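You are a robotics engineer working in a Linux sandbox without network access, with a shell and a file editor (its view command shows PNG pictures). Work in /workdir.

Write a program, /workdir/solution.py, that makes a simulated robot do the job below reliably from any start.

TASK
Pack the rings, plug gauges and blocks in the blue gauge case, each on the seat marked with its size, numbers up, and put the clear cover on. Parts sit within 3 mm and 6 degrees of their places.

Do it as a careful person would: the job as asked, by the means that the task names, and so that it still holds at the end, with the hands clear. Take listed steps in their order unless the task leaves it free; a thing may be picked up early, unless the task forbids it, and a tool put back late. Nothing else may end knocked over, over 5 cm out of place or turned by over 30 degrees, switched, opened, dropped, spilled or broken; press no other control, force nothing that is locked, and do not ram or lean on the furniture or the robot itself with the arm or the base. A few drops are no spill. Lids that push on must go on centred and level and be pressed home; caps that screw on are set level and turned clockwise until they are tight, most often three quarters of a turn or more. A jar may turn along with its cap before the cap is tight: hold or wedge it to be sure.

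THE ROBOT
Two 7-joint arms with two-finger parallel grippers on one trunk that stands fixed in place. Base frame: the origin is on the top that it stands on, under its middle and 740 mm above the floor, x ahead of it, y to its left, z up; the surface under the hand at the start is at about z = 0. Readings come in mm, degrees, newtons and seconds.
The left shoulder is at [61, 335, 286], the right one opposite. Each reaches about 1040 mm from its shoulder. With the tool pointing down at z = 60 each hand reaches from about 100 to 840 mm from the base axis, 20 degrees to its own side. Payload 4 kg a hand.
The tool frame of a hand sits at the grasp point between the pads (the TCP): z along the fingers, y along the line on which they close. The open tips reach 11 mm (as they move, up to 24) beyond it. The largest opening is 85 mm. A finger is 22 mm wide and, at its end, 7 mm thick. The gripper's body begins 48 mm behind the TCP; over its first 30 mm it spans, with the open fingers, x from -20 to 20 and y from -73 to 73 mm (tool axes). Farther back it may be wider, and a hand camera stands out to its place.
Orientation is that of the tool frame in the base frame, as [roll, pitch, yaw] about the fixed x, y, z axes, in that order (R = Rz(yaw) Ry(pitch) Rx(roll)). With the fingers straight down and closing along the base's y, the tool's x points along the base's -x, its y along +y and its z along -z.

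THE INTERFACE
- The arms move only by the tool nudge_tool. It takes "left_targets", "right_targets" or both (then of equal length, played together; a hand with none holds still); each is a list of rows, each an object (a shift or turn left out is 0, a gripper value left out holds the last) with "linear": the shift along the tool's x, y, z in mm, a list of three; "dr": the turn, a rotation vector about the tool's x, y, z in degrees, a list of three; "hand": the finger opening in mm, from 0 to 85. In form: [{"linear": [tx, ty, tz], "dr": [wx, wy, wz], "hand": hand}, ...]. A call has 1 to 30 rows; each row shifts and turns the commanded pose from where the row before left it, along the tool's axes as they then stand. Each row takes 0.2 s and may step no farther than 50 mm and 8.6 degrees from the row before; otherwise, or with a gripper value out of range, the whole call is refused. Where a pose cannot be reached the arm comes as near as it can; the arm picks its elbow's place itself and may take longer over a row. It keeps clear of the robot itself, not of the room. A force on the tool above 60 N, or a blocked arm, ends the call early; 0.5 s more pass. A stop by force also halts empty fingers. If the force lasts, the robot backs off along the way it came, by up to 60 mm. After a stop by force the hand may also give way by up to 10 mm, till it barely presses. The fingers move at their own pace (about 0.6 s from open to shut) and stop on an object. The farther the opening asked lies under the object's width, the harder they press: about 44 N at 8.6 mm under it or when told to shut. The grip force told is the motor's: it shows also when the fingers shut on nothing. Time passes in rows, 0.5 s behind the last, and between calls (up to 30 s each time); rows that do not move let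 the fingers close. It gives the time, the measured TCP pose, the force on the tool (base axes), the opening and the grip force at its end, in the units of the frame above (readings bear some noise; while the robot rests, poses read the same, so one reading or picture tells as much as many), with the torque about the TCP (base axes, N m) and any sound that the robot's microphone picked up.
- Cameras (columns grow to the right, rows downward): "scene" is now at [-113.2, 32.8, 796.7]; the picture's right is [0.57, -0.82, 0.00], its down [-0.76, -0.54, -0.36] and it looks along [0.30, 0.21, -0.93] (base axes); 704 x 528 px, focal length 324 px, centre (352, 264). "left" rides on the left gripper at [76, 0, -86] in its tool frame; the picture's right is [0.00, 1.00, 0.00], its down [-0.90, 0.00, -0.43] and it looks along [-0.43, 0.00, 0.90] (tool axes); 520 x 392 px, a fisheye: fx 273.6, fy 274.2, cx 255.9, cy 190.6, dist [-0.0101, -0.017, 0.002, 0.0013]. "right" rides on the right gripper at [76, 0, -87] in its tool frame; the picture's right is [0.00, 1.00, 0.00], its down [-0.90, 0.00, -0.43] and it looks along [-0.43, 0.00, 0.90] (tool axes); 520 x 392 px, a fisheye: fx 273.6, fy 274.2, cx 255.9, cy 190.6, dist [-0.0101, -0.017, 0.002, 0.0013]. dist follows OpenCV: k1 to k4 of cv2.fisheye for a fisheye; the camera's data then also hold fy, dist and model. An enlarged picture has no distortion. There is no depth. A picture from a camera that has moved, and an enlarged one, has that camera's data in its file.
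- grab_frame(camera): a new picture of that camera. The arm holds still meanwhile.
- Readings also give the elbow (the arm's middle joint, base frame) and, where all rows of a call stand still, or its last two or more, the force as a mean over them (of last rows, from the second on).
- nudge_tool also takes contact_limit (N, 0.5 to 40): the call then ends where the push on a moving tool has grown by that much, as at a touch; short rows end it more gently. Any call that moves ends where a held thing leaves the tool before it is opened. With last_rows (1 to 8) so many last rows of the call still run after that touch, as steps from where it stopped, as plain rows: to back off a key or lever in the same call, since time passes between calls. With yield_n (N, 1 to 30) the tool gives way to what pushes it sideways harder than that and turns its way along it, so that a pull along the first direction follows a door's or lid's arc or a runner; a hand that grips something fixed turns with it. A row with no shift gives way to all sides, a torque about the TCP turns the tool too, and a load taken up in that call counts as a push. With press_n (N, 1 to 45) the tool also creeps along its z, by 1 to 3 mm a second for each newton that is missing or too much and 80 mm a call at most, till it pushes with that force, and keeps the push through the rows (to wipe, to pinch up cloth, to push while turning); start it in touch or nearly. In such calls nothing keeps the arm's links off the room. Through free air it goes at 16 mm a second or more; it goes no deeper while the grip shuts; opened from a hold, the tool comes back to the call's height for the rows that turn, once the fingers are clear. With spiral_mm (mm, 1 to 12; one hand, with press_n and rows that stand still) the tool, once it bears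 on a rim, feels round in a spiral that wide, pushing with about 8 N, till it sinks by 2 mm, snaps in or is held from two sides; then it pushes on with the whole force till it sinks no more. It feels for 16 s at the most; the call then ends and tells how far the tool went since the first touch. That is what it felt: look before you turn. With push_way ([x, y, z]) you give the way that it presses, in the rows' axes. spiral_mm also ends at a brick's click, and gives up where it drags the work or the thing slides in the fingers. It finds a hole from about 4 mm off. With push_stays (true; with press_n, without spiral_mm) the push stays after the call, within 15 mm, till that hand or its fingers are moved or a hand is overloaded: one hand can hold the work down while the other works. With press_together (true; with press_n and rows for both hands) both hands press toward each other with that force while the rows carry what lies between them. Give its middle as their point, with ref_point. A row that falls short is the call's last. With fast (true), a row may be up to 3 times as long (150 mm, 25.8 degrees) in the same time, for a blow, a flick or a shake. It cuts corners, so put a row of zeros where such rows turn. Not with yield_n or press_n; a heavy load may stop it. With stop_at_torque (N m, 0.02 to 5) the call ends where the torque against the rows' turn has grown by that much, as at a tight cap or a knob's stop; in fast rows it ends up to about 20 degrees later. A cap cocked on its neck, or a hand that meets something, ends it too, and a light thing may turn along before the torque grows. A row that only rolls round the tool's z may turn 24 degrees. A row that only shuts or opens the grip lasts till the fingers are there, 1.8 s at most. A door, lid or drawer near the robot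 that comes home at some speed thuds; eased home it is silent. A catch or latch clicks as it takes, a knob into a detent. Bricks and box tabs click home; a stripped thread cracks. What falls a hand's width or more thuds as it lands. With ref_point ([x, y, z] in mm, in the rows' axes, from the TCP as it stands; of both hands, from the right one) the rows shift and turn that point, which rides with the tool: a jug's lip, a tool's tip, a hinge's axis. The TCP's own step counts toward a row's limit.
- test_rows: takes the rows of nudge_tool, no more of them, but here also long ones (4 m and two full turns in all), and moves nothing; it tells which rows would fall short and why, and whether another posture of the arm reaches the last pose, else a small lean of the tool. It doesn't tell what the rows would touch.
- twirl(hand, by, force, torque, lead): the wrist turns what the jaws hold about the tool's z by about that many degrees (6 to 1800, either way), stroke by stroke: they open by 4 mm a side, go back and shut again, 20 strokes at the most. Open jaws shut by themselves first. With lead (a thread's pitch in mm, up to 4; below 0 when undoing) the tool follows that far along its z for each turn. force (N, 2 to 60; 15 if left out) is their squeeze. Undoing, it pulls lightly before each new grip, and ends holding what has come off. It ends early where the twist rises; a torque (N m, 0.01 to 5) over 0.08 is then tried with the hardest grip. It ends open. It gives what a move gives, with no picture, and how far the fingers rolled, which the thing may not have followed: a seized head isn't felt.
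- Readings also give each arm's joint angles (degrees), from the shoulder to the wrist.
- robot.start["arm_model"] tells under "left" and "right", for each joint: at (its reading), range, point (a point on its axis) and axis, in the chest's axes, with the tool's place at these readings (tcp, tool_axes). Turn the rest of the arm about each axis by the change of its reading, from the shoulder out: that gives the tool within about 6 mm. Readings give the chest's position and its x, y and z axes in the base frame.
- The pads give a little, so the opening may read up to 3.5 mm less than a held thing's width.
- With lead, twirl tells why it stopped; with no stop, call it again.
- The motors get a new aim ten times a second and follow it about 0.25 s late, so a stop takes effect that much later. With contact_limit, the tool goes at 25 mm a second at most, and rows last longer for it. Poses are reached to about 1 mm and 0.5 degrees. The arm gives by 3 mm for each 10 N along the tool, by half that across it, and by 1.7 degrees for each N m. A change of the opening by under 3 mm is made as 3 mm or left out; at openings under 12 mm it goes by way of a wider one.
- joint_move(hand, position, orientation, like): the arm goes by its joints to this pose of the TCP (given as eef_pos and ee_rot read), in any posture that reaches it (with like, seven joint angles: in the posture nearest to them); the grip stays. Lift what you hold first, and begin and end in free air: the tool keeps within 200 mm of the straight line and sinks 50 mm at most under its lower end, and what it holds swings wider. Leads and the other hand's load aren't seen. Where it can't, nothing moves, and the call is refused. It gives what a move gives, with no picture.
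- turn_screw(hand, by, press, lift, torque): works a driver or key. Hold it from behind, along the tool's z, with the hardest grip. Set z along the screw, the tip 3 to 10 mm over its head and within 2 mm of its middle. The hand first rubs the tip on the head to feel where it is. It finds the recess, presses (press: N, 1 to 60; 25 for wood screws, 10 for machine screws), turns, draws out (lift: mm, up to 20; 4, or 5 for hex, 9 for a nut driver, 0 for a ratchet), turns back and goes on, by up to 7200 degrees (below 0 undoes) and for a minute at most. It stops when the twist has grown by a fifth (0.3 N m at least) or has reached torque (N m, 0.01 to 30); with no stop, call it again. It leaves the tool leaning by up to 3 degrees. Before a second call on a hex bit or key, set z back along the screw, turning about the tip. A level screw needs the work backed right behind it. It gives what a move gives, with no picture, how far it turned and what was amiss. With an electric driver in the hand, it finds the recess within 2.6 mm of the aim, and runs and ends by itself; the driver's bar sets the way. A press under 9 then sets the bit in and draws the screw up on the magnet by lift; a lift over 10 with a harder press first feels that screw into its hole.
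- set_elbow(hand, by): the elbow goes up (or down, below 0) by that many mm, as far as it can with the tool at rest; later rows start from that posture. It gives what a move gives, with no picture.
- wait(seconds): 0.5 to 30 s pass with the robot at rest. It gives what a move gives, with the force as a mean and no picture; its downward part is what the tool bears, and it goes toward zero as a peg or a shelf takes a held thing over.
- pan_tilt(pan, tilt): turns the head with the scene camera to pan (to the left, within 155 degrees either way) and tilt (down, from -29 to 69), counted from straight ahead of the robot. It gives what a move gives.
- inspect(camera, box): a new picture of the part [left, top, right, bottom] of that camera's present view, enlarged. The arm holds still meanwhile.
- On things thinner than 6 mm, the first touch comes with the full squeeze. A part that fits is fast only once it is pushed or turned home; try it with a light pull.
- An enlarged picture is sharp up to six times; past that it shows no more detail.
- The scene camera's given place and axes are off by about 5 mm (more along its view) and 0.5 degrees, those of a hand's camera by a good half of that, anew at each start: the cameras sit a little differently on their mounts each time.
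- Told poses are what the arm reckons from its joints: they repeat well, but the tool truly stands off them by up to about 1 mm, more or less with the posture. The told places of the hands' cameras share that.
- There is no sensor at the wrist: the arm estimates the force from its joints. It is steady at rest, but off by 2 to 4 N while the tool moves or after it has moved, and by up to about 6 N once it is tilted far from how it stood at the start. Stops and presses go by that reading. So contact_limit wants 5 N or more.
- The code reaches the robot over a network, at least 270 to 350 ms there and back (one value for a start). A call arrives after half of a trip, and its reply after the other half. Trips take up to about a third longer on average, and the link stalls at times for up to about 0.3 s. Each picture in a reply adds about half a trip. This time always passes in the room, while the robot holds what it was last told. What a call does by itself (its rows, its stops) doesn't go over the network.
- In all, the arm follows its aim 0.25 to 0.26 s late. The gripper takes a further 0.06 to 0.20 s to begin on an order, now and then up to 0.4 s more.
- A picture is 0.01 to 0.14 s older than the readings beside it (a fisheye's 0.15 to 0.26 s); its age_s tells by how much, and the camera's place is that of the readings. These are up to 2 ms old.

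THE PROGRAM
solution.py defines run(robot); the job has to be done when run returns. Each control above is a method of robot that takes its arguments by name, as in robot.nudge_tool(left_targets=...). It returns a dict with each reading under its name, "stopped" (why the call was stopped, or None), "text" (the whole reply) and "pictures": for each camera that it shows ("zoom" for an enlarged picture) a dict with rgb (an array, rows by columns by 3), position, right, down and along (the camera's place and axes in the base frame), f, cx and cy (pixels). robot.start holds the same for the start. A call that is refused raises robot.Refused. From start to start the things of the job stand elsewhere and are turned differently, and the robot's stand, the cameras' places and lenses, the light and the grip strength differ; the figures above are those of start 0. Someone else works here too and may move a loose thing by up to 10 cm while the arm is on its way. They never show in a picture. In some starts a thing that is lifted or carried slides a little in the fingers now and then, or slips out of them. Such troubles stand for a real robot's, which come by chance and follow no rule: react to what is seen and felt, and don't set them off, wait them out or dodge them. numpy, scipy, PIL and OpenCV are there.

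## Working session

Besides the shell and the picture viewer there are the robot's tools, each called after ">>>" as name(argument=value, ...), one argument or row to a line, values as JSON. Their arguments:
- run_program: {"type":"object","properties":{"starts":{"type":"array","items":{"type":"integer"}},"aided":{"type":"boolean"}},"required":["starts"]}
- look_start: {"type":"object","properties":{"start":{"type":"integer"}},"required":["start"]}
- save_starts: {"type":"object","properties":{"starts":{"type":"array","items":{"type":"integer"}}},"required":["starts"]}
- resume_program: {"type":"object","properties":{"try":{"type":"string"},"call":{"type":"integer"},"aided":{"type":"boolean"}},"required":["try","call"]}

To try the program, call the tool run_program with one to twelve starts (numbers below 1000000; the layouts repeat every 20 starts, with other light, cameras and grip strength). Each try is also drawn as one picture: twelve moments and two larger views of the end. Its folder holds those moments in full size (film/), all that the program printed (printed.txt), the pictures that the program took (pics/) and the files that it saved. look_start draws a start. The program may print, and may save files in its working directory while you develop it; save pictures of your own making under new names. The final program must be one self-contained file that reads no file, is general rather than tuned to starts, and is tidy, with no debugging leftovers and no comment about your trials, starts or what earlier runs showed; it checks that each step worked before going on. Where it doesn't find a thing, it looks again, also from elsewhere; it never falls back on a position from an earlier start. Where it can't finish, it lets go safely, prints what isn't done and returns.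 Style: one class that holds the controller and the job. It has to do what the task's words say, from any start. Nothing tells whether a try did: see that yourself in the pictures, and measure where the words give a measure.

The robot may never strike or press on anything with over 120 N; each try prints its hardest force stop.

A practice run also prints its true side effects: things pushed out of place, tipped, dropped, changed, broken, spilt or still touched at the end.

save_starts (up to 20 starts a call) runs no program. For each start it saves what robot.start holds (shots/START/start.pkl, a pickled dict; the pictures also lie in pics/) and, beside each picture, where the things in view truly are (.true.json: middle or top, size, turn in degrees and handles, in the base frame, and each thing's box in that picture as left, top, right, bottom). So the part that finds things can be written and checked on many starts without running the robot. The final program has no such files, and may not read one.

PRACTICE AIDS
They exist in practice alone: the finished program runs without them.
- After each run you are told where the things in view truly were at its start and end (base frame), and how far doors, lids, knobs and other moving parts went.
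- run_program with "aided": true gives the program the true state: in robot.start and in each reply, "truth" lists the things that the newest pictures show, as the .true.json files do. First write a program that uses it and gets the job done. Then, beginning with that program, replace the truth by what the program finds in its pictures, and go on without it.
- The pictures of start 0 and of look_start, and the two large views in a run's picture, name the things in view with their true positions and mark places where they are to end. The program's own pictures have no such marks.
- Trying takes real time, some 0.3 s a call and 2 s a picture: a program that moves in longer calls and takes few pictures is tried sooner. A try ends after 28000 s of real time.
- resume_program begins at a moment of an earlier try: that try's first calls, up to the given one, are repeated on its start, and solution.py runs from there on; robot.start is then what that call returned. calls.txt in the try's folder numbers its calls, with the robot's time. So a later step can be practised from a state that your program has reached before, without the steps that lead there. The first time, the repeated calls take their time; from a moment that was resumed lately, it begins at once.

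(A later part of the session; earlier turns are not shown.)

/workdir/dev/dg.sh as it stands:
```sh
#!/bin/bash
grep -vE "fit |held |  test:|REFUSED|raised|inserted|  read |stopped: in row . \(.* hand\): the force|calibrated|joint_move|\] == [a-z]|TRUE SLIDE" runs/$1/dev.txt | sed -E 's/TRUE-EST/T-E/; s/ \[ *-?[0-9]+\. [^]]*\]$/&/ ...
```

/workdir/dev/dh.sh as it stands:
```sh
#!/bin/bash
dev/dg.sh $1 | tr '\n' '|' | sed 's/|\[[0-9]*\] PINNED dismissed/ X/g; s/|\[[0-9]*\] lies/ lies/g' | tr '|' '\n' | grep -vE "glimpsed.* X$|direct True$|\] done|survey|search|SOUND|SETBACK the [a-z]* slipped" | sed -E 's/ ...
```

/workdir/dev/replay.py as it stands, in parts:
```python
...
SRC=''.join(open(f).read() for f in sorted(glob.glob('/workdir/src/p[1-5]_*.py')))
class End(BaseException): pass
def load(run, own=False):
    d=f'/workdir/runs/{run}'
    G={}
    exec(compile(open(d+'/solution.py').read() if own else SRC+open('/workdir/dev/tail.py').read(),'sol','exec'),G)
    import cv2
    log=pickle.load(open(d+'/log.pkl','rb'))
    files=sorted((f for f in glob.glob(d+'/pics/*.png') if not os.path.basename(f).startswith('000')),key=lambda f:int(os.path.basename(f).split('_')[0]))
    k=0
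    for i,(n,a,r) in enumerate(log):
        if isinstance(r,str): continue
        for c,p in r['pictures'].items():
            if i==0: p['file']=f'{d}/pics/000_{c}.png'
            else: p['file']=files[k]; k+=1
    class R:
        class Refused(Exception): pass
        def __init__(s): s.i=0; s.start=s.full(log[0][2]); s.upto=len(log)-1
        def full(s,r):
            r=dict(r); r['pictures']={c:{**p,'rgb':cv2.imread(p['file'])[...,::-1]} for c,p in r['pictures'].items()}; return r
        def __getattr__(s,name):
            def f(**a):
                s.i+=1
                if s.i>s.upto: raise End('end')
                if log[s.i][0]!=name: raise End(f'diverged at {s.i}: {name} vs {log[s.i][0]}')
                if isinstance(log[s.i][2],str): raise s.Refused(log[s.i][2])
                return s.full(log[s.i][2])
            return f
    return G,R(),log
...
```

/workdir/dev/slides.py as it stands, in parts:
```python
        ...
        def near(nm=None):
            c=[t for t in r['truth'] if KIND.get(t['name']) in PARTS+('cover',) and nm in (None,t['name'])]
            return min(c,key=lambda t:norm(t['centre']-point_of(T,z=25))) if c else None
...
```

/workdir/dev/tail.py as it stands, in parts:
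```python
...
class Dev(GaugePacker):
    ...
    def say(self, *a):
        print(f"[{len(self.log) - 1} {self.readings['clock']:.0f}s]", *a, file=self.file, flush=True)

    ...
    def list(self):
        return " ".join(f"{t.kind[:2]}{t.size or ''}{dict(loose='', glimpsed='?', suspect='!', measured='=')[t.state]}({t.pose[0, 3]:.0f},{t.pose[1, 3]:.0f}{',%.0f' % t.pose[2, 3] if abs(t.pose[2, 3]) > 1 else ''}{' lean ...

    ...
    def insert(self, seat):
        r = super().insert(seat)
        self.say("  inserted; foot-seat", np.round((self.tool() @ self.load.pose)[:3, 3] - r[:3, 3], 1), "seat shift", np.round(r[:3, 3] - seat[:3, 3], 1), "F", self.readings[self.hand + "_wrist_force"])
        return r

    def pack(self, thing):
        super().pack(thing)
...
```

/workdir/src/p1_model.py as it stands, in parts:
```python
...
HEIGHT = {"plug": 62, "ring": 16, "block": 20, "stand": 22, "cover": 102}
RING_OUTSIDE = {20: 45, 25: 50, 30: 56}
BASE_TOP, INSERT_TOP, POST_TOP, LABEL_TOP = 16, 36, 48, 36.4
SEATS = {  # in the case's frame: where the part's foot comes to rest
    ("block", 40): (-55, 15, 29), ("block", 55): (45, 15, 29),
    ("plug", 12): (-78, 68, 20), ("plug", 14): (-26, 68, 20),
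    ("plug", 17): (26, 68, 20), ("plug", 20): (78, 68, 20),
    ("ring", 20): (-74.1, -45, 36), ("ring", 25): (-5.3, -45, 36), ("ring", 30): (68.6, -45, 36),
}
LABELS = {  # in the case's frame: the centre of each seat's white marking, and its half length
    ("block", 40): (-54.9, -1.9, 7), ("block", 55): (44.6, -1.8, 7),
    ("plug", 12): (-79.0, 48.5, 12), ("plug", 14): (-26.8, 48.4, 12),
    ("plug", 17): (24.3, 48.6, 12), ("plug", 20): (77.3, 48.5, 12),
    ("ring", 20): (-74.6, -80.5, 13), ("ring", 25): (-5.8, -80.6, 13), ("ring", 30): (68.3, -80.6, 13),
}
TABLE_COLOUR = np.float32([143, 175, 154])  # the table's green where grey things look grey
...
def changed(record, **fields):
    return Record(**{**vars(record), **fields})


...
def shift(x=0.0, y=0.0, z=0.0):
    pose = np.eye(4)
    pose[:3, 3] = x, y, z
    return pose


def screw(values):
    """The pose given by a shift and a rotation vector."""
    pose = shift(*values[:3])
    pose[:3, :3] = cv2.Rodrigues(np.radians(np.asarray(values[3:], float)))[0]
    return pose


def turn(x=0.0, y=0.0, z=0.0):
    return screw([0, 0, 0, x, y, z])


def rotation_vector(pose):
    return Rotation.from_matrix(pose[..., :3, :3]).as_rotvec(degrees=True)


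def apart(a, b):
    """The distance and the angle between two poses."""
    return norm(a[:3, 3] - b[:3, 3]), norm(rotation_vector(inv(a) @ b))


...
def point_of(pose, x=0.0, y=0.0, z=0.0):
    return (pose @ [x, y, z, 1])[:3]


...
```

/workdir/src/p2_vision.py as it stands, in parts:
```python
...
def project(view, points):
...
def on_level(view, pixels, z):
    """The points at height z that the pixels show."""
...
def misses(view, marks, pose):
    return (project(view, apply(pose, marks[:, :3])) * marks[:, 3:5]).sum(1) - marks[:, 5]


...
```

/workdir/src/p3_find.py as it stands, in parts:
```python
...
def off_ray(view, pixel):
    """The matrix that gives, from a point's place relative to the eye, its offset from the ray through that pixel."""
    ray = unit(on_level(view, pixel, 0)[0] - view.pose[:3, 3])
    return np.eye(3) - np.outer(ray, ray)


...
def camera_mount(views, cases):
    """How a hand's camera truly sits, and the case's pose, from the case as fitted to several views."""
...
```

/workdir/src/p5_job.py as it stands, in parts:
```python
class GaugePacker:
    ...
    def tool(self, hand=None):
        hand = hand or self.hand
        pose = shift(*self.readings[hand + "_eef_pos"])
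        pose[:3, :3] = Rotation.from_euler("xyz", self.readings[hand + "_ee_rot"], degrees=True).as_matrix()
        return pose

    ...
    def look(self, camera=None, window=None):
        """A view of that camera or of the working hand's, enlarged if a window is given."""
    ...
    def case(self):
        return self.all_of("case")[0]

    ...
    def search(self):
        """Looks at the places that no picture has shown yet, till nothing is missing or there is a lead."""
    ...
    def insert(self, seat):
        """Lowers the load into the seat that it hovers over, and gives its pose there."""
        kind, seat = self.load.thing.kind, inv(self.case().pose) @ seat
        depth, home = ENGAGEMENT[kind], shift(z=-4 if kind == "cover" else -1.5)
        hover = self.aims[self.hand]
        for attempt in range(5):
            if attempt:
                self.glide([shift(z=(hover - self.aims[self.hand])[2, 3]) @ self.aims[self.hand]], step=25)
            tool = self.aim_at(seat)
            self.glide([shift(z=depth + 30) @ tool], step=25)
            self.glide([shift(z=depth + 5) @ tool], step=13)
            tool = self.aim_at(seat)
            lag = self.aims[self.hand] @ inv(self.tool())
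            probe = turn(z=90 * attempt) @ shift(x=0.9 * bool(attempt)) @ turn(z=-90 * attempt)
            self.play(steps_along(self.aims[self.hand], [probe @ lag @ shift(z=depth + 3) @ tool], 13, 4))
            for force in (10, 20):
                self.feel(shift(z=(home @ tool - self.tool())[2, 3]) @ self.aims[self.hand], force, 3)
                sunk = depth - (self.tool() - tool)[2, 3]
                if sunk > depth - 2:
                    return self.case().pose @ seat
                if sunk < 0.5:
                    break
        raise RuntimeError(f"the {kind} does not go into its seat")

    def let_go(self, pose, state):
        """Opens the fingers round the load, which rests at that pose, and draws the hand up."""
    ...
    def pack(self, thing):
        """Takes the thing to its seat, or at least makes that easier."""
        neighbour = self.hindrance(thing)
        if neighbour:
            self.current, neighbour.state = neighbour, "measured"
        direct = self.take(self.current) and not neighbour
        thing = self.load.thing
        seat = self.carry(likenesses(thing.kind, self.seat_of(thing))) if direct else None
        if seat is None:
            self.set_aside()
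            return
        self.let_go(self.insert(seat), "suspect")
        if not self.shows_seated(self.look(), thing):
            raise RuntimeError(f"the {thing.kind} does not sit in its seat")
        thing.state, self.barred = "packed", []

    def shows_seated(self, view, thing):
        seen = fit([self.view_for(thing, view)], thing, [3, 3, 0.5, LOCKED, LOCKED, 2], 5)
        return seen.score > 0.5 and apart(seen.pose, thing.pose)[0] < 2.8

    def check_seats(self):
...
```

```bash
cd /workdir && python3 - <<'EOF'
import glob,re,numpy as np
D={}
for f in glob.glob('runs/018_start*/dev.txt')+glob.glob('runs/015_start*/dev.txt'):
    L=open(f).read().split('\n')
    for k,l in enumerate(L):
        m=re.search(r'fit shows_seated (\w+) s([\d.]+) n(\d+) .* moved \[(.*?)\] r\[(.*?)\]',l)
        if m:
            first='done' in L[k+1] or 'SETBACK' in L[k+1]
            v=np.array(eval(m[4])); D.setdefault((m[1],first),[]).append((float(m[2]),int(m[3]),np.linalg.norm(v),abs(eval(m[5])[2])))
for k in sorted(D):
    a=np.array(D[k]); print(k,len(a),'score',np.percentile(a[:,0],[0,5,50]).round(2),'n',np.percentile(a[:,1],[0,5,50]),'moved',np.percentile(a[:,2],[50,90,97,100]).round(1),'yaw',np.percentile(a[:,3],[50,97,100]).round(1))
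EOF
for s in 41 42 45 46 48; do echo "-- $s"; dev/dh.sh 018_start$s | grep -vE "stopped|recovered|end;" | cut -c1-110 | head -12; done
```

```text
('block', False) 50 score [0.92 0.95 0.99] n [90. 90. 90.] moved [0.5 0.9 1.2 1.9] yaw [0.2 0.6 2.8]
('block', True) 47 score [0.82 0.93 0.99] n [90. 90. 90.] moved [0.6 1.  1.1 1.8] yaw [0.2 0.7 0.7]
('cover', True) 24 score [0.91 0.91 0.96] n [90. 90. 90.] moved [0.9 1.4 1.8 2.4] yaw [0.1 0.3 0.4]
('plug', False) 100 score [0.57 0.85 0.93] n [15. 90. 90.] moved [0.5 0.9 1.  2.5] yaw [0.  0.4 0.6]
('plug', True) 96 score [0.82 0.9  0.95] n [82. 90. 90.] moved [0.6 0.9 1.2 1.5] yaw [0.2 0.5 0.6]
('ring', False) 75 score [0.81 0.88 0.94] n [90. 90. 90.] moved [0.6 1.  1.2 1.3] yaw [0.1 0.4 0.5]
('ring', True) 72 score [0.76 0.82 0.89] n [90. 90. 90.] moved [0.6 0.9 1.1 1.3] yaw [0.2 0.5 0.9]
-- 41
[95] == PIN plug 17 suspect [224. -55. 51.] lies s0.91 n270 lean 0 bottom -0.5
[105] PINNED plug 17 measured s0.91 n270 [225. -55. 0.] T-E [-0.6, 0.4, -0.0] tilt 0 (est 0.0)
-- 42
[132] == PIN plug 12 suspect [411. -3. 51.] lies s0.83 n270 lean 90 bottom -1.0
[142] PINNED plug None measured s0.83 n270 [458. -35. 8.] T-E [0.3, 0.7, 0.5] tilt 90 (est 90.0)
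[150] lined up plug None left tilt 45>45 w17 to 0 cost 6.8 direct False
[164] ASIDE loose [520. -40. 0.] T-E [-2.0, 1.0, 0.0] tilt 0 (est 0.0)
[262] == PIN ring 30 suspect [312. -5. 8.] lies s0.92 n270 lean 0 bottom -0.7
[274] number True lean 0
[274] PINNED ring 30 measured s0.92 n270 [312. -5. 0.] T-E [0.3, 0.2, -0.0] tilt 0 (est 0.0)
[315] == PIN ring 25 suspect [406. 16. 8.] lies s0.88 n270 lean 0 bottom -0.6
[328] number True lean 0
[328] PINNED ring 25 measured s0.88 n270 [406. 16. 0.] T-E [0.0, -0.4, -0.0] tilt 0 (est 0.0)
-- 45
[162] == PIN plug 17 suspect [143. -21. 51.] lies s0.70 n253 lean 90 bottom -0.7
[171] PINNED plug None measured s0.70 n253 [127. -30. 9.] T-E [1.0, 0.4, 0.5] tilt 90 (est 90.0)
[189] lined up plug None left tilt 30>30 w62 to 90 cost 2.1 direct False
[202] ASIDE suspect [540. 120. 8.] T-E [2.0, 0.9, 0.5] tilt 90 (est 90.0)
[202] == PIN plug None suspect [553. 71. 9.] lies s0.83 n270 lean 90 bottom 0.1
[211] PINNED plug None measured s0.83 n270 [542. 122. 9.] T-E [0.2, -0.8, 0.5] tilt 90 (est 90.0)
[220] lined up plug None right tilt 45>45 w17 to 0 cost 4.6 direct False
[234] ASIDE loose [520. 0. 0.] T-E [9.0, -3.0, 0.0] tilt 0 (est 0.0)
-- 46
[141] == PIN plug 14 suspect [418. 89. 51.] lies s0.85 n270 lean 90 bottom 0.9
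[151] PINNED plug None measured s0.85 n270 [446. 59. 8.] T-E [0.8, 0.1, 0.5] tilt 90 (est 90.0)
[158] lined up plug None right tilt 45>45 w17 to 0 cost 8.3 direct False
[172] ASIDE loose [480. -40. 0.] T-E [1.0, -1.0, 0.0] tilt 0 (est 0.0)
-- 48
[97] == PIN block 55 suspect [ 206. -167. 20.] lies s0.96 n270 lean 0 bottom -1.6
[109] number True lean 0
[109] PINNED block 55 measured s0.96 n270 [ 205. -167. 0.] T-E [-1.5, -1.2, -0.0] tilt 0 (est 0.0) dyaw 0.1
[127] == PIN block 55 suspect [274. 341. 20.] lies s0.97 n270 lean 0 bottom 35.0
[139] number True lean 0
[139] PINNED block 55 measured s0.97 n270 [295. 307. 35.] T-E [-1.5, -1.0, 1.0] tilt 0 (est 0.0) dyaw -0.1
```

```bash
cd /workdir && cat > dev/t_lab.py <<'EOF'
"""collect label marks of calibration and hover views, with the true case pose"""
import sys; sys.path.insert(0,'/workdir/dev')
from replay import *
import numpy as np,pickle
for run in sys.argv[1:]:
    os.chdir('/tmp'); G,r,log=load(run,True); r.upto=min(r.upto,230)
    rec=[]; fit0=G['fit']
    def fit(views,thing,*a,**k):
        out=fit0(views,thing,*a,**k)
        who=sys._getframe(1).f_code.co_name
        if who in('calibrate','locate_case'):
            v=views[0]; c=[t for j in range(r.i+1) if isinstance(log[j][2],dict) for t in log[j][2].get('truth',[]) if t['name']=='gauge case'][-1]
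            rec.append(dict(who=who,i=r.i,hand=job.hand,view=G['changed'](v,rgb=None,tones={},screens=[],fingers=[],lookalikes=[]),marks=out.marks[0],pose=out.pose,true=c,mount=job.mounts.get(job.hand),load=job.load and (job.load.thing.kind,job.load.thing.size),tool=job.tool()))
        return out
    G['fit']=fit
    job=G['KLASS'](r)
    try: job.run()
    except (End,ValueError) as e: pass
    pickle.dump(rec,open(f'/tmp/lab_{run}.pkl','wb')); print(run,len(rec),end='; ')
EOF
(python3 dev/t_lab.py 018_start4{0,1,2,3,4,5} 2>&1 | tail -1) & python3 dev/t_lab.py 018_start4{6,7,8,9} 018_start5{0,1} 2>&1 | tail -1; wait
cat > dev/t_lab2.py <<'EOF'
import sys; sys.path.insert(0,'/workdir/dev')
from replay import *
import numpy as np,pickle
from scipy.sparse import lil_matrix
G={}; exec(SRC,G); globals().update({k:v for k,v in G.items() if not k.startswith('__')})
recs=[]
for f in sorted(glob.glob('/tmp/lab_*.pkl')):
    for r in pickle.load(open(f,'rb')):
        r['run']=f; r['m']=r['marks'][r['marks'][:,6]>1]
        if len(r['m'])>=4: recs.append(r)
keys=list(LABELS); old=np.array([LABELS[k][:2] for k in keys])
cams=sorted({(r['run'],r['hand']) for r in recs})
for r in recs:
    r['k']=np.array([norm(old-p[:2],axis=1).argmin() for p in r['m']]); r['c']=cams.index((r['run'],r['hand']))
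    r['case']=shift(*r['true']['centre'][:2])@turn(z=r['true']['yaw'])
n0=19; n1=n0+6*len(cams)
def res(x):
    L=np.c_[old+x[:18].reshape(9,2),np.full(9,LABEL_TOP+x[18])]; out=[]
    for j,r in enumerate(recs):
        o=x[n1+4*j:n1+4*j+4]; m=r['m'].copy(); m[:,:3]=L[r['k']]
        v=changed(r['view'],pose=shift(*o[:3])@r['view'].told@screw(x[n0+6*r['c']:n0+6*r['c']+6]))
        out.append(np.r_[misses(v,m,r['case']@turn(z=o[3]))/0.2,o/[0.7,0.7,0.5,0.2]])
    return np.concatenate(out+[x[n0:n1]/np.tile([5,5,8,.5,.5,.5],len(cams))])
N=n1+4*len(recs); S=lil_matrix((len(res(np.zeros(N))),N)); a=0
for j,r in enumerate(recs):
    b=a+len(r['m'])+4; S[a:b,:19]=1; S[a:b,n0+6*r['c']:n0+6*r['c']+6]=1; S[a:b,n1+4*j:n1+4*j+4]=1; a=b
for k in range(n1-n0): S[a+k,n0+k]=1
s=least_squares(res,np.zeros(N),jac_sparsity=S,loss='soft_l1',f_scale=2,x_scale='jac',max_nfev=60,tr_options=dict(atol=1e-10,btol=1e-10,maxiter=3000))
x=s.x; print(len(recs),'rms',np.sqrt(np.mean(s.fun**2)),'dz',x[18].round(2))
for k,o,d in zip(keys,old,x[:18].reshape(9,2)): print(k,d.round(2),(o+d).round(2))
mm=np.array([np.r_[r['mount'][:3,3],rotation_vector(r['mount'])]-x[n0+6*r['c']:n0+6*r['c']+6] for r in {r['c']:r for r in recs if r['mount'] is not None}.values()])
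print('mount used - best: mean',mm.mean(0).round(2),'std',mm.std(0).round(2))
print('offsets std',x[n1:].reshape(-1,4).std(0).round(2),x[n1:].reshape(-1,4).mean(0).round(2))
pickle.dump(x,open('/tmp/labx.pkl','wb'))
EOF
timeout 400 python3 dev/t_lab2.py
```

```text
018_start48 14; 018_start49 21; 018_start50 19; 018_start51 19; 018_start45 18; 197 rms 0.5649097187603656 dz 0.89
('block', 40) [0.27 0.03] [-54.63  -1.87]
('block', 55) [ 0.44 -0.03] [45.04 -1.83]
('plug', 12) [0.31 0.08] [-78.69  48.58]
('plug', 14) [0.15 0.12] [-26.65  48.52]
('plug', 17) [0.27 0.12] [24.57 48.72]
('plug', 20) [0.41 0.07] [77.71 48.57]
('ring', 20) [ 0.3  -0.13] [-74.3  -80.63]
('ring', 25) [ 0.28 -0.09] [ -5.52 -80.69]
('ring', 30) [ 0.36 -0.08] [ 68.66 -80.68]
mount used - best: mean [ 0.03 -0.54  1.15 -0.04  0.02 -0.04] std [0.67 0.31 0.22 0.07 0.1  0.15]
offsets std [0.51 0.44 0.23 0.05] [ 0.01 -0.1   0.    0.  ]
```

```bash
cd /workdir && cat > dev/t_lab3.py <<'EOF'
exec(open('/workdir/dev/t_lab2.py').read().split('N=n1+4')[0])
x=pickle.load(open('/tmp/labx.pkl','rb'))
def trial(d,dz):
    L=np.c_[old+d,np.full(9,LABEL_TOP+dz)]; out={}
    for c in range(len(cams)):
        cal=[r for r in recs if r['c']==c and r['who']=='calibrate' and len(r['m'])>=8][:3]
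        def M(r): m=r['m'].copy(); m[:,:3]=L[r['k']]; return m
        mount,_=camera_mount([r['view'] for r in cal],[Record(pose=r['pose'],marks=[M(r)]) for r in cal])
        for j,r in enumerate(recs):
            if r['c']!=c or not r['load'] or r['load'] not in SEATS or r['tool'][2,3]>110: continue
            o=x[n1+4*j:n1+4*j+4]; v=changed(r['view'],pose=r['view'].told@mount); m=M(r)
            best=shift(*o[:3])@r['view'].told@screw(x[n0+6*c:n0+6*c+6])
            f=least_squares(lambda p:np.r_[misses(v,m,shift(*p[:3])@r['case']@turn(z=p[3]))*2.8,p/[1.5,1.5,0.5,0.4]],np.zeros(4)).x
            seat=point_of(shift(*f[:2])@r['case']@turn(z=f[3]),*SEATS[r['load']])
            true=point_of(r['case']@turn(z=o[3]),*SEATS[r['load']])
            part=true+[0,0,HEIGHT[r['load'][0]]+12]   # the held part's top, as the biased camera would place it
            seen=on_level(v,project(changed(v,pose=best),part[None]),part[2]-o[2])[0]
            e=r['case'][:2,:2].T@((seat-true)-(seen-part))[:2]; e0=r['case'][:2,:2].T@(seat-true+o[:3])[:2]
            out.setdefault(r['load'],[]).append(np.r_[e,e0])
    for k in out: a=np.array(out[k]); print('  ',k,len(a),'relative',a[:,:2].mean(0).round(2),a[:,:2].std(0).round(2),'absolute',a[:,2:].mean(0).round(2),a[:,2:].std(0).round(2))
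print('old'); trial(0,0); print('new'); trial(x[:18].reshape(9,2),x[18])
EOF
timeout 500 python3 dev/t_lab3.py
```

```text
old
   ('block', 55) 19 relative [-0.03 -0.31] [0.6  0.91] absolute [0.47 0.12] [0.53 0.6 ]
   ('block', 40) 13 relative [-0.13  0.37] [0.75 0.71] absolute [0.09 0.1 ] [0.35 0.47]
   ('plug', 12) 9 relative [-0.41  0.38] [0.9  0.74] absolute [0.02 0.22] [0.14 0.51]
   ('plug', 14) 9 relative [0.2  0.52] [1.01 0.74] absolute [0.22 0.36] [0.25 0.44]
   ('plug', 17) 8 relative [0.38 0.56] [0.85 0.4 ] absolute [0.28 0.18] [0.38 0.43]
   ('plug', 20) 4 relative [1.05 0.76] [1.44 0.17] absolute [0.62 0.43] [0.23 0.34]
   ('ring', 20) 4 relative [0.07 0.58] [0.62 1.07] absolute [0.56 0.39] [0.11 0.28]
   ('ring', 30) 3 relative [ 0.82 -0.28] [0.34 0.9 ] absolute [0.6  0.04] [0.2  0.15]
   ('ring', 25) 3 relative [ 0.32 -0.24] [0.93 0.76] absolute [ 0.31 -0.23] [0.22 0.04]
new
   ('block', 55) 19 relative [ 0.04 -0.13] [0.07 0.27] absolute [0.09 0.1 ] [0.51 0.55]
   ('block', 40) 13 relative [-0.02  0.04] [0.13 0.1 ] absolute [-0.11  0.04] [0.34 0.46]
   ('plug', 12) 9 relative [0.06 0.03] [0.13 0.13] absolute [-0.03  0.09] [0.21 0.45]
   ('plug', 14) 9 relative [0.05 0.01] [0.15 0.12] absolute [-0.03  0.22] [0.26 0.38]
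   ('plug', 17) 8 relative [ 0.02 -0.01] [0.07 0.07] absolute [-0.17  0.11] [0.32 0.29]
   ('plug', 20) 4 relative [ 0.11 -0.05] [0.13 0.1 ] absolute [0.05 0.26] [0.41 0.36]
   ('ring', 20) 4 relative [0.   0.01] [0.08 0.09] absolute [0.33 0.31] [0.19 0.3 ]
   ('ring', 30) 3 relative [0.01 0.03] [0.01 0.1 ] absolute [0.14 0.17] [0.24 0.25]
   ('ring', 25) 3 relative [0.1  0.06] [0.06 0.04] absolute [ 0.03 -0.15] [0.04 0.19]
```

```bash
cd /workdir && cat > dev/t_exec.py <<'EOF'
import sys; sys.path.insert(0,'/workdir/dev')
from replay import *
import numpy as np,pickle
for run in sys.argv[1:]:
    os.chdir('/tmp'); G,r,log=load(run,True); r.upto=min(r.upto,200); rec=[]
    K=G['KLASS']; old=K.aim_at
    def aim(self,seat):
        t=old(self,seat); rec.append((r.i,self.hand,t,self.load.thing.kind,self.tool()[2,3]-t[2,3],(self.aims[self.hand]-self.tool())[:2,3])); return t
    K.aim_at=aim; job=K(r)
    try: job.run()
    except (End,ValueError) as e: pass
    for i,h,t,k,dz,lag in rec:
        if dz<40:
            p=[np.array(log[j][2][h+'_eef_pos'])-t[:3,3] for j in (i,i+1,i+2)]
            print(run[-2:],i,h[0],k[:2],'lag',lag.round(1),'view',p[0][:2].round(1),'after',p[1][:2].round(1),'felt',p[2].round(1))
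EOF
(python3 dev/t_exec.py 018_start48 018_start40 > /tmp/x1.txt 2>&1) & python3 dev/t_exec.py 018_start49 018_start45 018_start47 > /tmp/x2.txt 2>&1; wait; cat /tmp/x1.txt /tmp/x2.txt | sed -E 's/  +/ /g'
```

```text
Trying again: the block slipped out of the fingers.
Trying again: the block slipped out of the fingers.
Traceback (most recent call last):
 File "/workdir/dev/t_exec.py", line 14, in <module>
 p=[np.array(log[j][2][h+'_eef_pos'])-t[:3,3] for j in (i,i+1,i+2)]
 ~~~~~~~~~^^^^^^^^^^^^^^
KeyError: 'right_eef_pos'
Traceback (most recent call last):
 File "/workdir/dev/t_exec.py", line 14, in <module>
 p=[np.array(log[j][2][h+'_eef_pos'])-t[:3,3] for j in (i,i+1,i+2)]
 ~~~~~~~~~^^^^^^^^^^^^^^
KeyError: 'right_eef_pos'
```

```bash
cd /workdir && sed -i "s/for j in (i,i+1,i+2)/for j in (i-1,i+1,i+2)/" dev/t_exec.py && (python3 dev/t_exec.py 018_start48 018_start40 > /tmp/x1.txt 2>&1) & cd /workdir; sleep 1; python3 dev/t_exec.py 018_start49 018_start45 018_start47 > /tmp/x2.txt 2>&1; wait; cat /tmp/x1.txt /tmp/x2.txt | grep -v Trying | sed -E 's/  +/ /g'
```

```text
48 158 r bl lag [-0.5 0.8] view [ 1. -0.6] after [-0.6 0.7] felt [-0.5 0.1 6. ]
48 167 r bl lag [-0.3 -0. ] view [ 0.5 -0. ] after [0.3 1.2] felt [1.1 1.8 6.7]
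48 174 r bl lag [1.1 0.8] view [-1. -0.5] after [-1.2 -0.1] felt [-0.5 -0.5 5.4]
48 183 r bl lag [0.7 0.7] view [-0.3 -0.1] after [ 0.1 -0.4] felt [ 0.2 -0.2 -0. ]
40 42 r bl lag [-1.2 -1. ] view [1. 1.] after [ 0.2 -0.1] felt [ 0.3 -0.2 -0.2]
40 67 r bl lag [-0.4 0.3] view [ 0.4 -0.1] after [-0.7 -0.1] felt [-0.3 0.2 8.1]
40 74 r bl lag [0.4 0.2] view [-0.4 -0.2] after [-0.1 0.6] felt [ 0.7 -0. 5.7]
40 100 r pl lag [ 0.4 -0.5] view [-0.4 0.9] after [0.5 0.1] felt [ 0.1 0.7 -0. ]
40 125 r pl lag [-0.5 -0.3] view [0.5 0.5] after [-0.6 0.2] felt [-0. 0.2 -0.2]
40 150 r pl lag [ 0. -0.7] view [0.4 0.5] after [-0. -0.2] felt [ 0.3 -0. -0.7]
40 175 r pl lag [-0.5 -1.1] view [0.9 0.8] after [-0.6 -0.3] felt [-0.2 -0.3 -0.7]
40 200 r ri lag [-0.3 -0.5] view [0.5 0.7] after [ 0.6 -0.5] felt [ 0.2 0.3 -0.2]
49 42 r bl lag [0.7 0.4] view [-0.6 -0.8] after [-0.6 0.1] felt [-0.5 0.1 5. ]
49 51 r bl lag [ 0.3 -0.2] view [-0.5 0.1] after [0.1 0.9] felt [0.5 0.3 5.3]
49 60 r bl lag [ 0.2 -0.4] view [-0.2 -0.1] after [ 0. -0.1] felt [-0.1 -0.2 -0.8]
49 85 r bl lag [-1.4 -0.6] view [1.5 0.5] after [-0.3 -0.3] felt [ 0.2 -0. -0.1]
49 110 r pl lag [-0.2 0.4] view [ 0.1 -0. ] after [0.1 0.1] felt [ 0.2 0.3 -0.3]
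49 135 r pl lag [-1. 1.] view [ 0.9 -0.8] after [-0.4 0. ] felt [ 0.2 0.5 -0.7]
49 160 r pl lag [-0.6 0.1] view [ 0.8 -0.3] after [ 1.1 -0.2] felt [ 1.2 -0.4 -1.1]
49 185 r pl lag [1.1 0.3] view [-1.2 -0.6] after [ 0.2 -0.3] felt [-0.2 -0.3 -0.9]
45 45 r bl lag [-0.7 1.2] view [ 0.6 -1.3] after [-0.8 1. ] felt [ 0.3 0.5 -0.8]
45 70 r bl lag [-0.7 0.2] view [ 0.6 -0.1] after [-0.1 -0.1] felt [0.8 0.2 5.1]
45 79 r bl lag [-0.3 -0.3] view [0.1 0.2] after [0.3 0.4] felt [0.7 0.8 5.5]
45 88 r bl lag [-0.1 0.4] view [-0.1 -0.4] after [-1.1 -0.4] felt [-0.3 0.3 3.3]
45 115 r pl lag [-0.3 -0.2] view [0. 0.4] after [0. 0.1] felt [ 0. 0.4 -0.2]
45 140 r pl lag [ 0.2 -0.7] view [-0.1 1.1] after [-0.1 -0.4] felt [0.4 0.3 0.3]
47 41 l bl lag [ 0.4 -0.1] view [-0.2 0.3] after [ 0.1 -0.2] felt [ 0.4 -0.6 -0.2]
47 66 l bl lag [-0.6 0.4] view [ 0.6 -0.4] after [-0.3 -0.7] felt [ 0.1 -0.6 5. ]
47 92 l pl lag [-0.4 -0.7] view [0. 0.6] after [ 0.1 -0.7] felt [-0.1 -0.3 -0.8]
47 117 l pl lag [-0.1 -0.5] view [0.1 0.6] after [ 0.4 -0.4] felt [ 0. -0.3 13.3]
47 143 l pl lag [ 0.1 -0. ] view [-0.5 0. ] after [-0.6 0. ] felt [-0.3 -0.2 -0.7]
47 168 l pl lag [0. 0.2] view [-0.5 0.8] after [-0.5 -0. ] felt [-0.1 0.9 12.8]
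47 194 l ri lag [ 0.1 -0.1] view [0.1 0.1] after [-0.1 0.1] felt [-0.2 -0.4 -0.3]
```

```bash
cd /workdir && python3 - <<'EOF'
def edit(p,*pairs):
    s=open(p).read()
    for a,b in pairs:
        assert s.count(a)==1,(p,s.count(a),a)
        s=s.replace(a,b)
    open(p,'w').write(s)
edit('src/p1_model.py',
("16, 36, 48, 36.4","16, 36, 48, 37.2"),
('''    ("block", 40): (-54.9, -1.9, 7), ("block", 55): (44.6, -1.8, 7),
    ("plug", 12): (-79.0, 48.5, 12), ("plug", 14): (-26.8, 48.4, 12),
    ("plug", 17): (24.3, 48.6, 12), ("plug", 20): (77.3, 48.5, 12),
    ("ring", 20): (-74.6, -80.5, 13), ("ring", 25): (-5.8, -80.6, 13), ("ring", 30): (68.3, -80.6, 13),
''','''    ("block", 40): (-54.65, -1.85, 7), ("block", 55): (45.0, -1.85, 7),
    ("plug", 12): (-78.7, 48.6, 12), ("plug", 14): (-26.65, 48.5, 12),
    ("plug", 17): (24.55, 48.7, 12), ("plug", 20): (77.7, 48.55, 12),
    ("ring", 20): (-74.3, -80.65, 13), ("ring", 25): (-5.5, -80.7, 13), ("ring", 30): (68.65, -80.7, 13),
'''))
edit('src/p5_job.py',
('''        """Lowers the load into the seat that it hovers over, and gives its pose there."""''',
 '''        """Lowers the load into the seat that it hovers over; gives its pose there, and whether it slid in freely."""'''),
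('''                    return self.case().pose @ seat
''','''                    return self.case().pose @ seat, (attempt, force) == (0, 10)
'''),
('''        self.let_go(self.insert(seat), "suspect")
        if not self.shows_seated(self.look(), thing):
''','''        seat, freely = self.insert(seat)
        self.let_go(seat, "suspect")
        if thing.kind == "block" and not freely:  # it may have tipped on the pocket's rim, so it is measured first
            return
        if not self.shows_seated(self.look(), thing):
'''),
('''        return seen.score > 0.5 and apart(seen.pose, thing.pose)[0] < 2.8
''','''        return seen.score > 0.5 and apart(seen.pose, thing.pose)[0] < (2.8 if thing.kind == "cover" else 1.7)
'''))
edit('dev/tail.py',
('''        r = super().insert(seat)
''','''        r, freely = super().insert(seat)
'''),
('''"F", self.readings[self.hand + "_wrist_force"])
        return r
''','''"F", self.readings[self.hand + "_wrist_force"])
        if not freely: self.say("  PUSHED")
        return r, freely
'''),
("dict(loose='', glimpsed='?', suspect='!', measured='=')[t.state]","dict(loose='', glimpsed='?', suspect='!', measured='=')[t.state]"))
EOF
cat > /workdir/dev/ed.py <<'EOF'
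def edit(p,*pairs):
    p='/workdir/'+p; s=open(p).read()
    for a,b in pairs:
        assert s.count(a)==1,(p,s.count(a),a)
        s=s.replace(a,b)
    open(p,'w').write(s)
EOF
cat > dev/ends.py <<'EOF'
"""ends.py RUN: true end state of aided tries, from the last truth seen of each thing"""
import sys,glob,pickle,numpy as np
from scipy.spatial.transform import Rotation as R
S={"length block":[(-55,15,39),(45,15,39)],"plug gauge":[(-78,68,51),(-26,68,51),(26,68,51),(78,68,51)],"setting ring":[(-74.1,-45,44),(-5.3,-45,44),(68.6,-45,44)],"dust cover":[(0,0,67)]}
for d in sorted(glob.glob(f'/workdir/runs/{sys.argv[1]}_start*')):
    log=pickle.load(open(d+'/log.pkl','rb')); T=[t for n,a,r in log if isinstance(r,dict) for t in r.get('truth',[])]
    cs=[t for t in T if t['name']=='gauge case']; c=cs[-1]; C=R.from_euler('z',c['yaw'],degrees=True).as_matrix(); bad=[]
    for name,seats in S.items():
        for s in seats:
            p=C@s+[*c['centre'][:2],0]; near=[t for t in T if t['name']==name and np.linalg.norm(p-t['centre'])<12]
            if not near: bad.append((name,s,'absent')); continue
            t=near[-1]
            if np.linalg.norm(p-t['centre'])>3 or t['tilt']>2: bad.append((name,s,t['centre'],t['tilt']))
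    print(d.split('/')[-1],len(log),'case moved',np.round(np.array(c['centre'])-cs[0]['centre'])[:2],bad or 'OK')
EOF
python3 dev/ends.py 018; cat src/p[1-5]_*.py dev/tail.py dev/exp_drop.py > solution.py; python3 -m py_compile solution.py
```

```text
018_start40 299 case moved [0. 0.] OK
018_start41 340 case moved [0. 0.] OK
018_start42 426 case moved [0. 0.] OK
018_start43 290 case moved [0. 0.] OK
018_start44 323 case moved [0. 0.] OK
018_start45 391 case moved [0. 0.] [('length block', (45, 15, 39), [320.0, 247.0, 43.0], 7)]
018_start46 339 case moved [0. 0.] OK
018_start47 290 case moved [0. 0.] OK
018_start48 436 case moved [0. 1.] OK
018_start49 307 case moved [0. 0.] OK
018_start50 277 case moved [0. 0.] OK
018_start51 287 case moved [0. 0.] OK
```

>>> run_program(
  starts=[12,23,29,21,37,26,34,38],
  aided=true,
)

```text
start 12: the program ran to its end; ended at 689 s after 470 calls; force stops 0; side effects: none; picture: runs/019_start12/film.png
truly, at the start (base frame, mm): setting ring middle [303.0, -108.0, 8.0], turned 15.0 degrees; setting ring middle [-36.0, 189.0, 8.0], turned -31.0 degrees; setting ring middle [279.0, -10.0, 8.0], turned -105.0 degrees; plug gauge middle [0.0, 288.0, 31.0], turned 164.0 degrees; plug gauge middle [291.0, -169.0, 31.0], turned -77.0 degrees; plug gauge middle [-67.0, 105.0, 31.0], turned 108.0 degrees; plug gauge middle [267.0, 90.0, 31.0], turned 80.0 degrees; length block middle [227.0, -98.0, 10.0], turned 62.0 degrees; length block middle [393.0, -126.0, 10.0], turned 122.0 degrees; dust cover middle [291.0, 542.0, 51.0], turned 23.0 degrees; gauge case middle [235.0, 250.0, 24.0], turned 90.0 degrees; plug gauge stand middle [130.0, -15.0, 11.0], turned 90.0 degrees
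truly, at the end (base frame, mm): setting ring middle [280.0, 176.0, 44.0], turned 5.0 degrees; setting ring middle [280.0, 245.0, 44.0], turned -61.0 degrees; setting ring middle [280.0, 319.0, 44.0], turned 30.0 degrees; plug gauge middle [167.0, 172.0, 51.0], turned 164.0 degrees; plug gauge middle [167.0, 224.0, 51.0], turned -164.0 degrees; plug gauge middle [167.0, 276.0, 51.0], turned -13.0 degrees; plug gauge middle [167.0, 328.0, 51.0], turned 20.0 degrees; length block middle [220.0, 195.0, 39.0], turned 90.0 degrees; length block middle [220.0, 295.0, 39.0], turned 89.0 degrees; dust cover middle [235.0, 250.0, 67.0], turned -90.0 degrees; deburring brush middle [300.0, -885.0, 31.0], turned 90.0 degrees; drill middle [97.0, -783.0, 56.0], turned 90.0 degrees
Trying again: the block slipped out of the fingers.
Trying again: the plug slipped out of the fingers.
Trying again: the plug slipped out of the fingers.
Trying again: the ring slipped out of the fingers.
All gauges are packed and the cover is on.

start 23: the program ran to its end; ended at 668 s after 477 calls; force stops 0; side effects: none; picture: runs/019_start23/film.png
truly, at the start (base frame, mm): setting ring middle [282.0, -199.0, 8.0], turned -14.0 degrees; setting ring middle [125.0, 3.0, 8.0], turned -144.0 degrees; setting ring middle [522.0, 55.0, 8.0], turned -116.0 degrees; plug gauge middle [487.0, 165.0, 31.0], turned -162.0 degrees; plug gauge middle [186.0, 102.0, 31.0], turned 112.0 degrees; plug gauge middle [318.0, -28.0, 31.0], turned 73.0 degrees; plug gauge middle [178.0, 224.0, 31.0], turned -16.0 degrees; length block middle [475.0, -122.0, 10.0], turned -14.0 degrees; length block middle [307.0, 49.0, 10.0], turned 102.0 degrees; dust cover middle [308.0,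 589.0, 51.0], turned 133.0 degrees; plug gauge stand middle [230.0, -15.0, 11.0], turned 90.0 degrees; gauge case middle [335.0, 250.0, 24.0], turned 90.0 degrees
truly, at the end (base frame, mm): setting ring middle [380.0, 176.0, 44.0], turned 30.0 degrees; setting ring middle [380.0, 245.0, 44.0], turned -105.0 degrees; setting ring middle [380.0, 319.0, 44.0], turned -70.0 degrees; plug gauge middle [267.0, 172.0, 51.0], turned 169.0 degrees; plug gauge middle [267.0, 224.0, 51.0], turned 143.0 degrees; plug gauge middle [267.0, 276.0, 51.0], turned 68.0 degrees; plug gauge middle [267.0, 328.0, 51.0], turned 14.0 degrees; length block middle [320.0, 195.0, 39.0], turned 90.0 degrees; length block middle [321.0, 295.0, 39.0], turned 90.0 degrees; dust cover middle [335.0, 249.0, 67.0], turned 90.0 degrees; drill middle [197.0, -783.0, 56.0], turned 90.0 degrees; deburring brush middle [400.0, -885.0, 31.0], turned 90.0 degrees; collet board middle [305.0, -855.0, 12.0], turned 90.0 degrees; end mill middle [197.0, -855.0, 50.0], turned 90.0 degrees
Trying again: the block slipped out of the fingers.
Trying again: the block slipped out of the fingers.
Trying again: the ring slipped out of the fingers.
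Trying again: the ring slipped out of the fingers.
Trying again: the ring slipped out of the fingers.
Trying again: the cover slipped out of the fingers.
All gauges are packed and the cover is on.

start 29: the program ran to its end; ended at 1064 s after 718 calls; force stops 0; side effects: none; picture: runs/019_start29/film.png
truly, at the start (base frame, mm): setting ring middle [119.0, -37.0, 8.0], turned 61.0 degrees; setting ring middle [493.0, -62.0, 8.0], turned 4.0 degrees; setting ring middle [539.0, 53.0, 8.0], turned 89.0 degrees; plug gauge middle [309.0, -173.0, 31.0], turned 171.0 degrees; plug gauge middle [257.0, -241.0, 31.0], turned -12.0 degrees; plug gauge middle [340.0, -129.0, 31.0], turned -144.0 degrees; plug gauge middle [440.0, -140.0, 31.0], turned -5.0 degrees; length block middle [392.0, -88.0, 10.0], turned 106.0 degrees; length block middle [118.0, 80.0, 10.0], turned -114.0 degrees; dust cover middle [434.0, 486.0, 51.0], turned 160.0 degrees; gauge case middle [335.0, 200.0, 24.0], turned 90.0 degrees; plug gauge stand middle [230.0, -65.0, 11.0], turned 90.0 degrees
truly, at the end (base frame, mm): setting ring middle [380.0, 126.0, 44.0], turned -68.0 degrees; setting ring middle [380.0, 195.0, 44.0], turned 2.0 degrees; setting ring middle [380.0, 269.0, 44.0], turned 122.0 degrees; plug gauge middle [267.0, 122.0, 51.0], turned -159.0 degrees; plug gauge middle [267.0, 174.0, 51.0], turned 18.0 degrees; plug gauge middle [267.0, 226.0, 51.0], turned -156.0 degrees; plug gauge middle [267.0, 278.0, 51.0], turned 70.0 degrees; length block middle [320.0, 145.0, 39.0], turned -90.0 degrees; length block middle [320.0, 245.0, 39.0], turned -90.0 degrees; dust cover middle [336.0, 199.0, 67.0], turned 90.0 degrees; drill middle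 [197.0, -833.0, 56.0], turned 90.0 degrees
Trying again: the block slipped out of the fingers.
Trying again: the block slipped out of the fingers.
Trying again: the block shows no number on top.
Trying again: the plug slipped out of the fingers.
Trying again: the ring slipped out of the fingers.
Trying again: the ring slipped out of the fingers.
Trying again: the ring slipped out of the fingers.
Trying again: the ring shows no number on top.
Trying again: the cover slipped out of the fingers.
All gauges are packed and the cover is on.

start 21: the program ran to its end; ended at 653 s after 449 calls; force stops 0; side effects: none; picture: runs/019_start21/film.png
truly, at the start (base frame, mm): setting ring middle [423.0, -39.0, 8.0], turned -72.0 degrees; setting ring middle [259.0, -213.0, 8.0], turned -8.0 degrees; setting ring middle [70.0, 141.0, 8.0], turned 172.0 degrees; plug gauge middle [179.0, -290.0, 31.0], turned -168.0 degrees; plug gauge middle [363.0, -154.0, 31.0], turned -24.0 degrees; plug gauge middle [225.0, -47.0, 31.0], turned 89.0 degrees; plug gauge middle [279.0, -19.0, 31.0], turned 39.0 degrees; length block middle [288.0, -88.0, 10.0], turned -177.0 degrees; length block middle [434.0, -144.0, 10.0], turned 178.0 degrees; dust cover middle [311.0, 469.0, 51.0], turned -89.0 degrees; gauge case middle [235.0, 150.0, 24.0], turned 90.0 degrees; plug gauge stand middle [130.0, -115.0, 11.0], turned 90.0 degrees
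truly, at the end (base frame, mm): setting ring middle [280.0, 76.0, 44.0], turned -42.0 degrees; setting ring middle [280.0, 145.0, 44.0], turned -8.0 degrees; setting ring middle [280.0, 219.0, 44.0], turned 160.0 degrees; plug gauge middle [167.0, 72.0, 51.0], turned 156.0 degrees; plug gauge middle [167.0, 124.0, 51.0], turned -84.0 degrees; plug gauge middle [167.0, 176.0, 51.0], turned 89.0 degrees; plug gauge middle [166.0, 228.0, 51.0], turned 10.0 degrees; length block middle [220.0, 95.0, 39.0], turned -90.0 degrees; length block middle [220.0, 195.0, 39.0], turned -90.0 degrees; dust cover middle [235.0, 149.0, 67.0], turned -90.0 degrees
Trying again: the block slipped out of the fingers.
Trying again: the block shows no number on top.
Trying again: the plug slipped out of the fingers.
Trying again: the ring slipped out of the fingers.
All gauges are packed and the cover is on.

start 37: the program ran to its end; ended at 1052 s after 707 calls; force stops 0; side effects: none; picture: runs/019_start37/film.png
truly, at the start (base frame, mm): setting ring middle [530.0, 206.0, 8.0], turned -126.0 degrees; setting ring middle [505.0, -121.0, 8.0], turned -176.0 degrees; setting ring middle [295.0, 148.0, 8.0], turned 167.0 degrees; plug gauge middle [609.0, 47.0, 31.0], turned 91.0 degrees; plug gauge middle [437.0, -221.0, 31.0], turned -174.0 degrees; plug gauge middle [171.0, 5.0, 31.0], turned 144.0 degrees; plug gauge middle [306.0, -35.0, 31.0], turned -130.0 degrees; length block middle [233.0, -33.0, 10.0], turned -127.0 degrees; length block middle [124.0, -191.0, 10.0], turned -157.0 degrees; dust cover middle [434.0, -516.0, 51.0], turned -152.0 degrees; plug gauge stand middle [420.0, 65.0, 11.0], turned -90.0 degrees; gauge case middle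 [315.0, -200.0, 24.0], turned -90.0 degrees
truly, at the end (base frame, mm): setting ring middle [270.0, -126.0, 44.0], turned -135.0 degrees; setting ring middle [270.0, -195.0, 44.0], turned 108.0 degrees; setting ring middle [270.0, -269.0, 44.0], turned -126.0 degrees; plug gauge middle [383.0, -122.0, 51.0], turned 43.0 degrees; plug gauge middle [383.0, -174.0, 51.0], turned -146.0 degrees; plug gauge middle [383.0, -226.0, 51.0], turned 78.0 degrees; plug gauge middle [383.0, -278.0, 51.0], turned -175.0 degrees; length block middle [330.0, -144.0, 39.0], turned 90.0 degrees; length block middle [330.0, -245.0, 39.0], turned -90.0 degrees; dust cover middle [316.0, -199.0, 67.0], turned -90.0 degrees; drill middle [453.0, 833.0, 56.0], turned -90.0 degrees; end mill middle [453.0, 905.0, 50.0], turned -90.0 degrees
Trying again: the block slipped out of the fingers.
Trying again: the block slipped out of the fingers.
Trying again: the plug slipped out of the fingers.
Trying again: the plug slipped out of the fingers.
Trying again: the ring slipped out of the fingers.
Trying again: the cover slipped out of the fingers.
Trying again: the cover slipped out of the fingers.
Trying again: the cover slipped out of the fingers.
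All gauges are packed and the cover is on.

start 26: the program ran to its end; ended at 1256 s after 839 calls; force stops 0; side effects: none; picture: runs/019_start26/film.png
truly, at the start (base frame, mm): setting ring middle [13.0, -118.0, 8.0], turned -137.0 degrees; setting ring middle [271.0, -141.0, 8.0], turned 64.0 degrees; setting ring middle [351.0, -21.0, 8.0], turned 76.0 degrees; plug gauge middle [249.0, -42.0, 31.0], turned -135.0 degrees; plug gauge middle [557.0, -37.0, 31.0], turned 62.0 degrees; plug gauge middle [501.0, 107.0, 31.0], turned -103.0 degrees; plug gauge middle [278.0, 44.0, 31.0], turned 35.0 degrees; length block middle [349.0, -130.0, 10.0], turned -53.0 degrees; length block middle [107.0, 210.0, 10.0], turned 63.0 degrees; dust cover middle [324.0, 509.0, 51.0], turned -129.0 degrees; gauge case middle [285.0, 200.0, 24.0], turned 90.0 degrees; plug gauge stand middle [180.0, -65.0, 11.0], turned 90.0 degrees
truly, at the end (base frame, mm): setting ring middle [330.0, 126.0, 44.0], turned -76.0 degrees; setting ring middle [330.0, 195.0, 44.0], turned 42.0 degrees; setting ring middle [330.0, 269.0, 44.0], turned -135.0 degrees; plug gauge middle [217.0, 122.0, 51.0], turned 8.0 degrees; plug gauge middle [217.0, 174.0, 51.0], turned 20.0 degrees; plug gauge middle [217.0, 226.0, 51.0], turned -142.0 degrees; plug gauge middle [217.0, 278.0, 51.0], turned 110.0 degrees; length block middle [270.0, 145.0, 39.0], turned -89.0 degrees; length block middle [270.0, 245.0, 39.0], turned 90.0 degrees; dust cover middle [423.0, 440.0, 59.0], turned -161.0 degrees; drill middle [147.0, -833.0, 56.0], turned 90.0 degrees
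Trying again: the block slipped out of the fingers.
Trying again: the plug slipped out of the fingers.
Trying again: the plug slipped out of the fingers.
Trying again: the plug slipped out of the fingers.
Trying again: the ring slipped out of the fingers.
Trying again: the ring slipped out of the fingers.
Trying again: the ring slipped out of the fingers.
Trying again: the cover slipped out of the fingers.
Not done: the cover

start 34: the program ran to its end; ended at 1323 s after 853 calls; force stops 0; side effects: none; picture: runs/019_start34/film.png
truly, at the start (base frame, mm): setting ring middle [155.0, 33.0, 8.0], turned -33.0 degrees; setting ring middle [421.0, -253.0, 8.0], turned 68.0 degrees; setting ring middle [496.0, 10.0, 8.0], turned -175.0 degrees; plug gauge middle [227.0, 37.0, 31.0], turned -72.0 degrees; plug gauge middle [418.0, 154.0, 31.0], turned 77.0 degrees; plug gauge middle [297.0, -32.0, 31.0], turned -17.0 degrees; plug gauge middle [255.0, -90.0, 31.0], turned 92.0 degrees; length block middle [70.0, -74.0, 10.0], turned -64.0 degrees; length block middle [263.0, 210.0, 10.0], turned 175.0 degrees; dust cover middle [186.0, -545.0, 51.0], turned -129.0 degrees; plug gauge stand middle [370.0, 15.0, 11.0], turned -90.0 degrees; gauge case middle [265.0, -250.0, 24.0], turned -90.0 degrees
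truly, at the end (base frame, mm): setting ring middle [220.0, -176.0, 44.0], turned -61.0 degrees; setting ring middle [220.0, -245.0, 44.0], turned 101.0 degrees; setting ring middle [220.0, -319.0, 44.0], turned 109.0 degrees; plug gauge middle [333.0, -172.0, 51.0], turned -178.0 degrees; plug gauge middle [333.0, -224.0, 51.0], turned -164.0 degrees; plug gauge middle [333.0, -276.0, 51.0], turned 34.0 degrees; plug gauge middle [333.0, -328.0, 51.0], turned 47.0 degrees; length block middle [280.0, -195.0, 39.0], turned -90.0 degrees; length block middle [383.0, 68.0, 32.0], turned -117.0 degrees; dust cover middle [186.0, -545.0, 51.0], turned -129.0 degrees; collet board middle [295.0, 855.0, 12.0], turned -90.0 degrees
Trying again: the left camera got no good views of the case.
Trying again: the block slipped out of the fingers.
Trying again: the plug slipped out of the fingers.
Trying again: the plug slipped out of the fingers.
Trying again: the ring slipped out of the fingers.
Not done: block 55, the cover

start 38: the program ran to its end; ended at 679 s after 446 calls; force stops 0; side effects: none; picture: runs/019_start38/film.png
truly, at the start (base frame, mm): setting ring middle [169.0, 252.0, 8.0], turned 70.0 degrees; setting ring middle [106.0, -81.0, 8.0], turned -112.0 degrees; setting ring middle [483.0, -81.0, 8.0], turned 174.0 degrees; plug gauge middle [170.0, 110.0, 31.0], turned 142.0 degrees; plug gauge middle [534.0, 223.0, 31.0], turned -131.0 degrees; plug gauge middle [446.0, 23.0, 31.0], turned 34.0 degrees; plug gauge middle [342.0, 41.0, 31.0], turned -28.0 degrees; length block middle [193.0, 164.0, 10.0], turned -106.0 degrees; length block middle [169.0, -207.0, 10.0], turned -24.0 degrees; dust cover middle [448.0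, 551.0, 51.0], turned 43.0 degrees; gauge case middle [335.0, 250.0, 24.0], turned 90.0 degrees; plug gauge stand middle [230.0, -15.0, 11.0], turned 90.0 degrees
truly, at the end (base frame, mm): setting ring middle [380.0, 176.0, 44.0], turned 40.0 degrees; setting ring middle [380.0, 245.0, 44.0], turned 165.0 degrees; setting ring middle [380.0, 319.0, 44.0], turned -52.0 degrees; plug gauge middle [267.0, 172.0, 51.0], turned 81.0 degrees; plug gauge middle [267.0, 224.0, 51.0], turned 169.0 degrees; plug gauge middle [267.0, 276.0, 51.0], turned 2.0 degrees; plug gauge middle [267.0, 328.0, 51.0], turned -13.0 degrees; length block middle [320.0, 196.0, 39.0], turned -89.0 degrees; length block middle [320.0, 295.0, 39.0], turned -90.0 degrees; dust cover middle [335.0, 251.0, 67.0], turned 90.0 degrees; drill middle [197.0, -783.0, 56.0], turned 90.0 degrees; deburring brush middle [400.0, -885.0, 31.0], turned 90.0 degrees; collet board middle [305.0, -855.0, 12.0], turned 90.0 degrees; end mill middle [197.0, -855.0, 50.0], turned 90.0 degrees
Trying again: the block slipped out of the fingers.
Trying again: the plug slipped out of the fingers.
Trying again: the plug slipped out of the fingers.
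Trying again: the ring slipped out of the fingers.
All gauges are packed and the cover is on.
```

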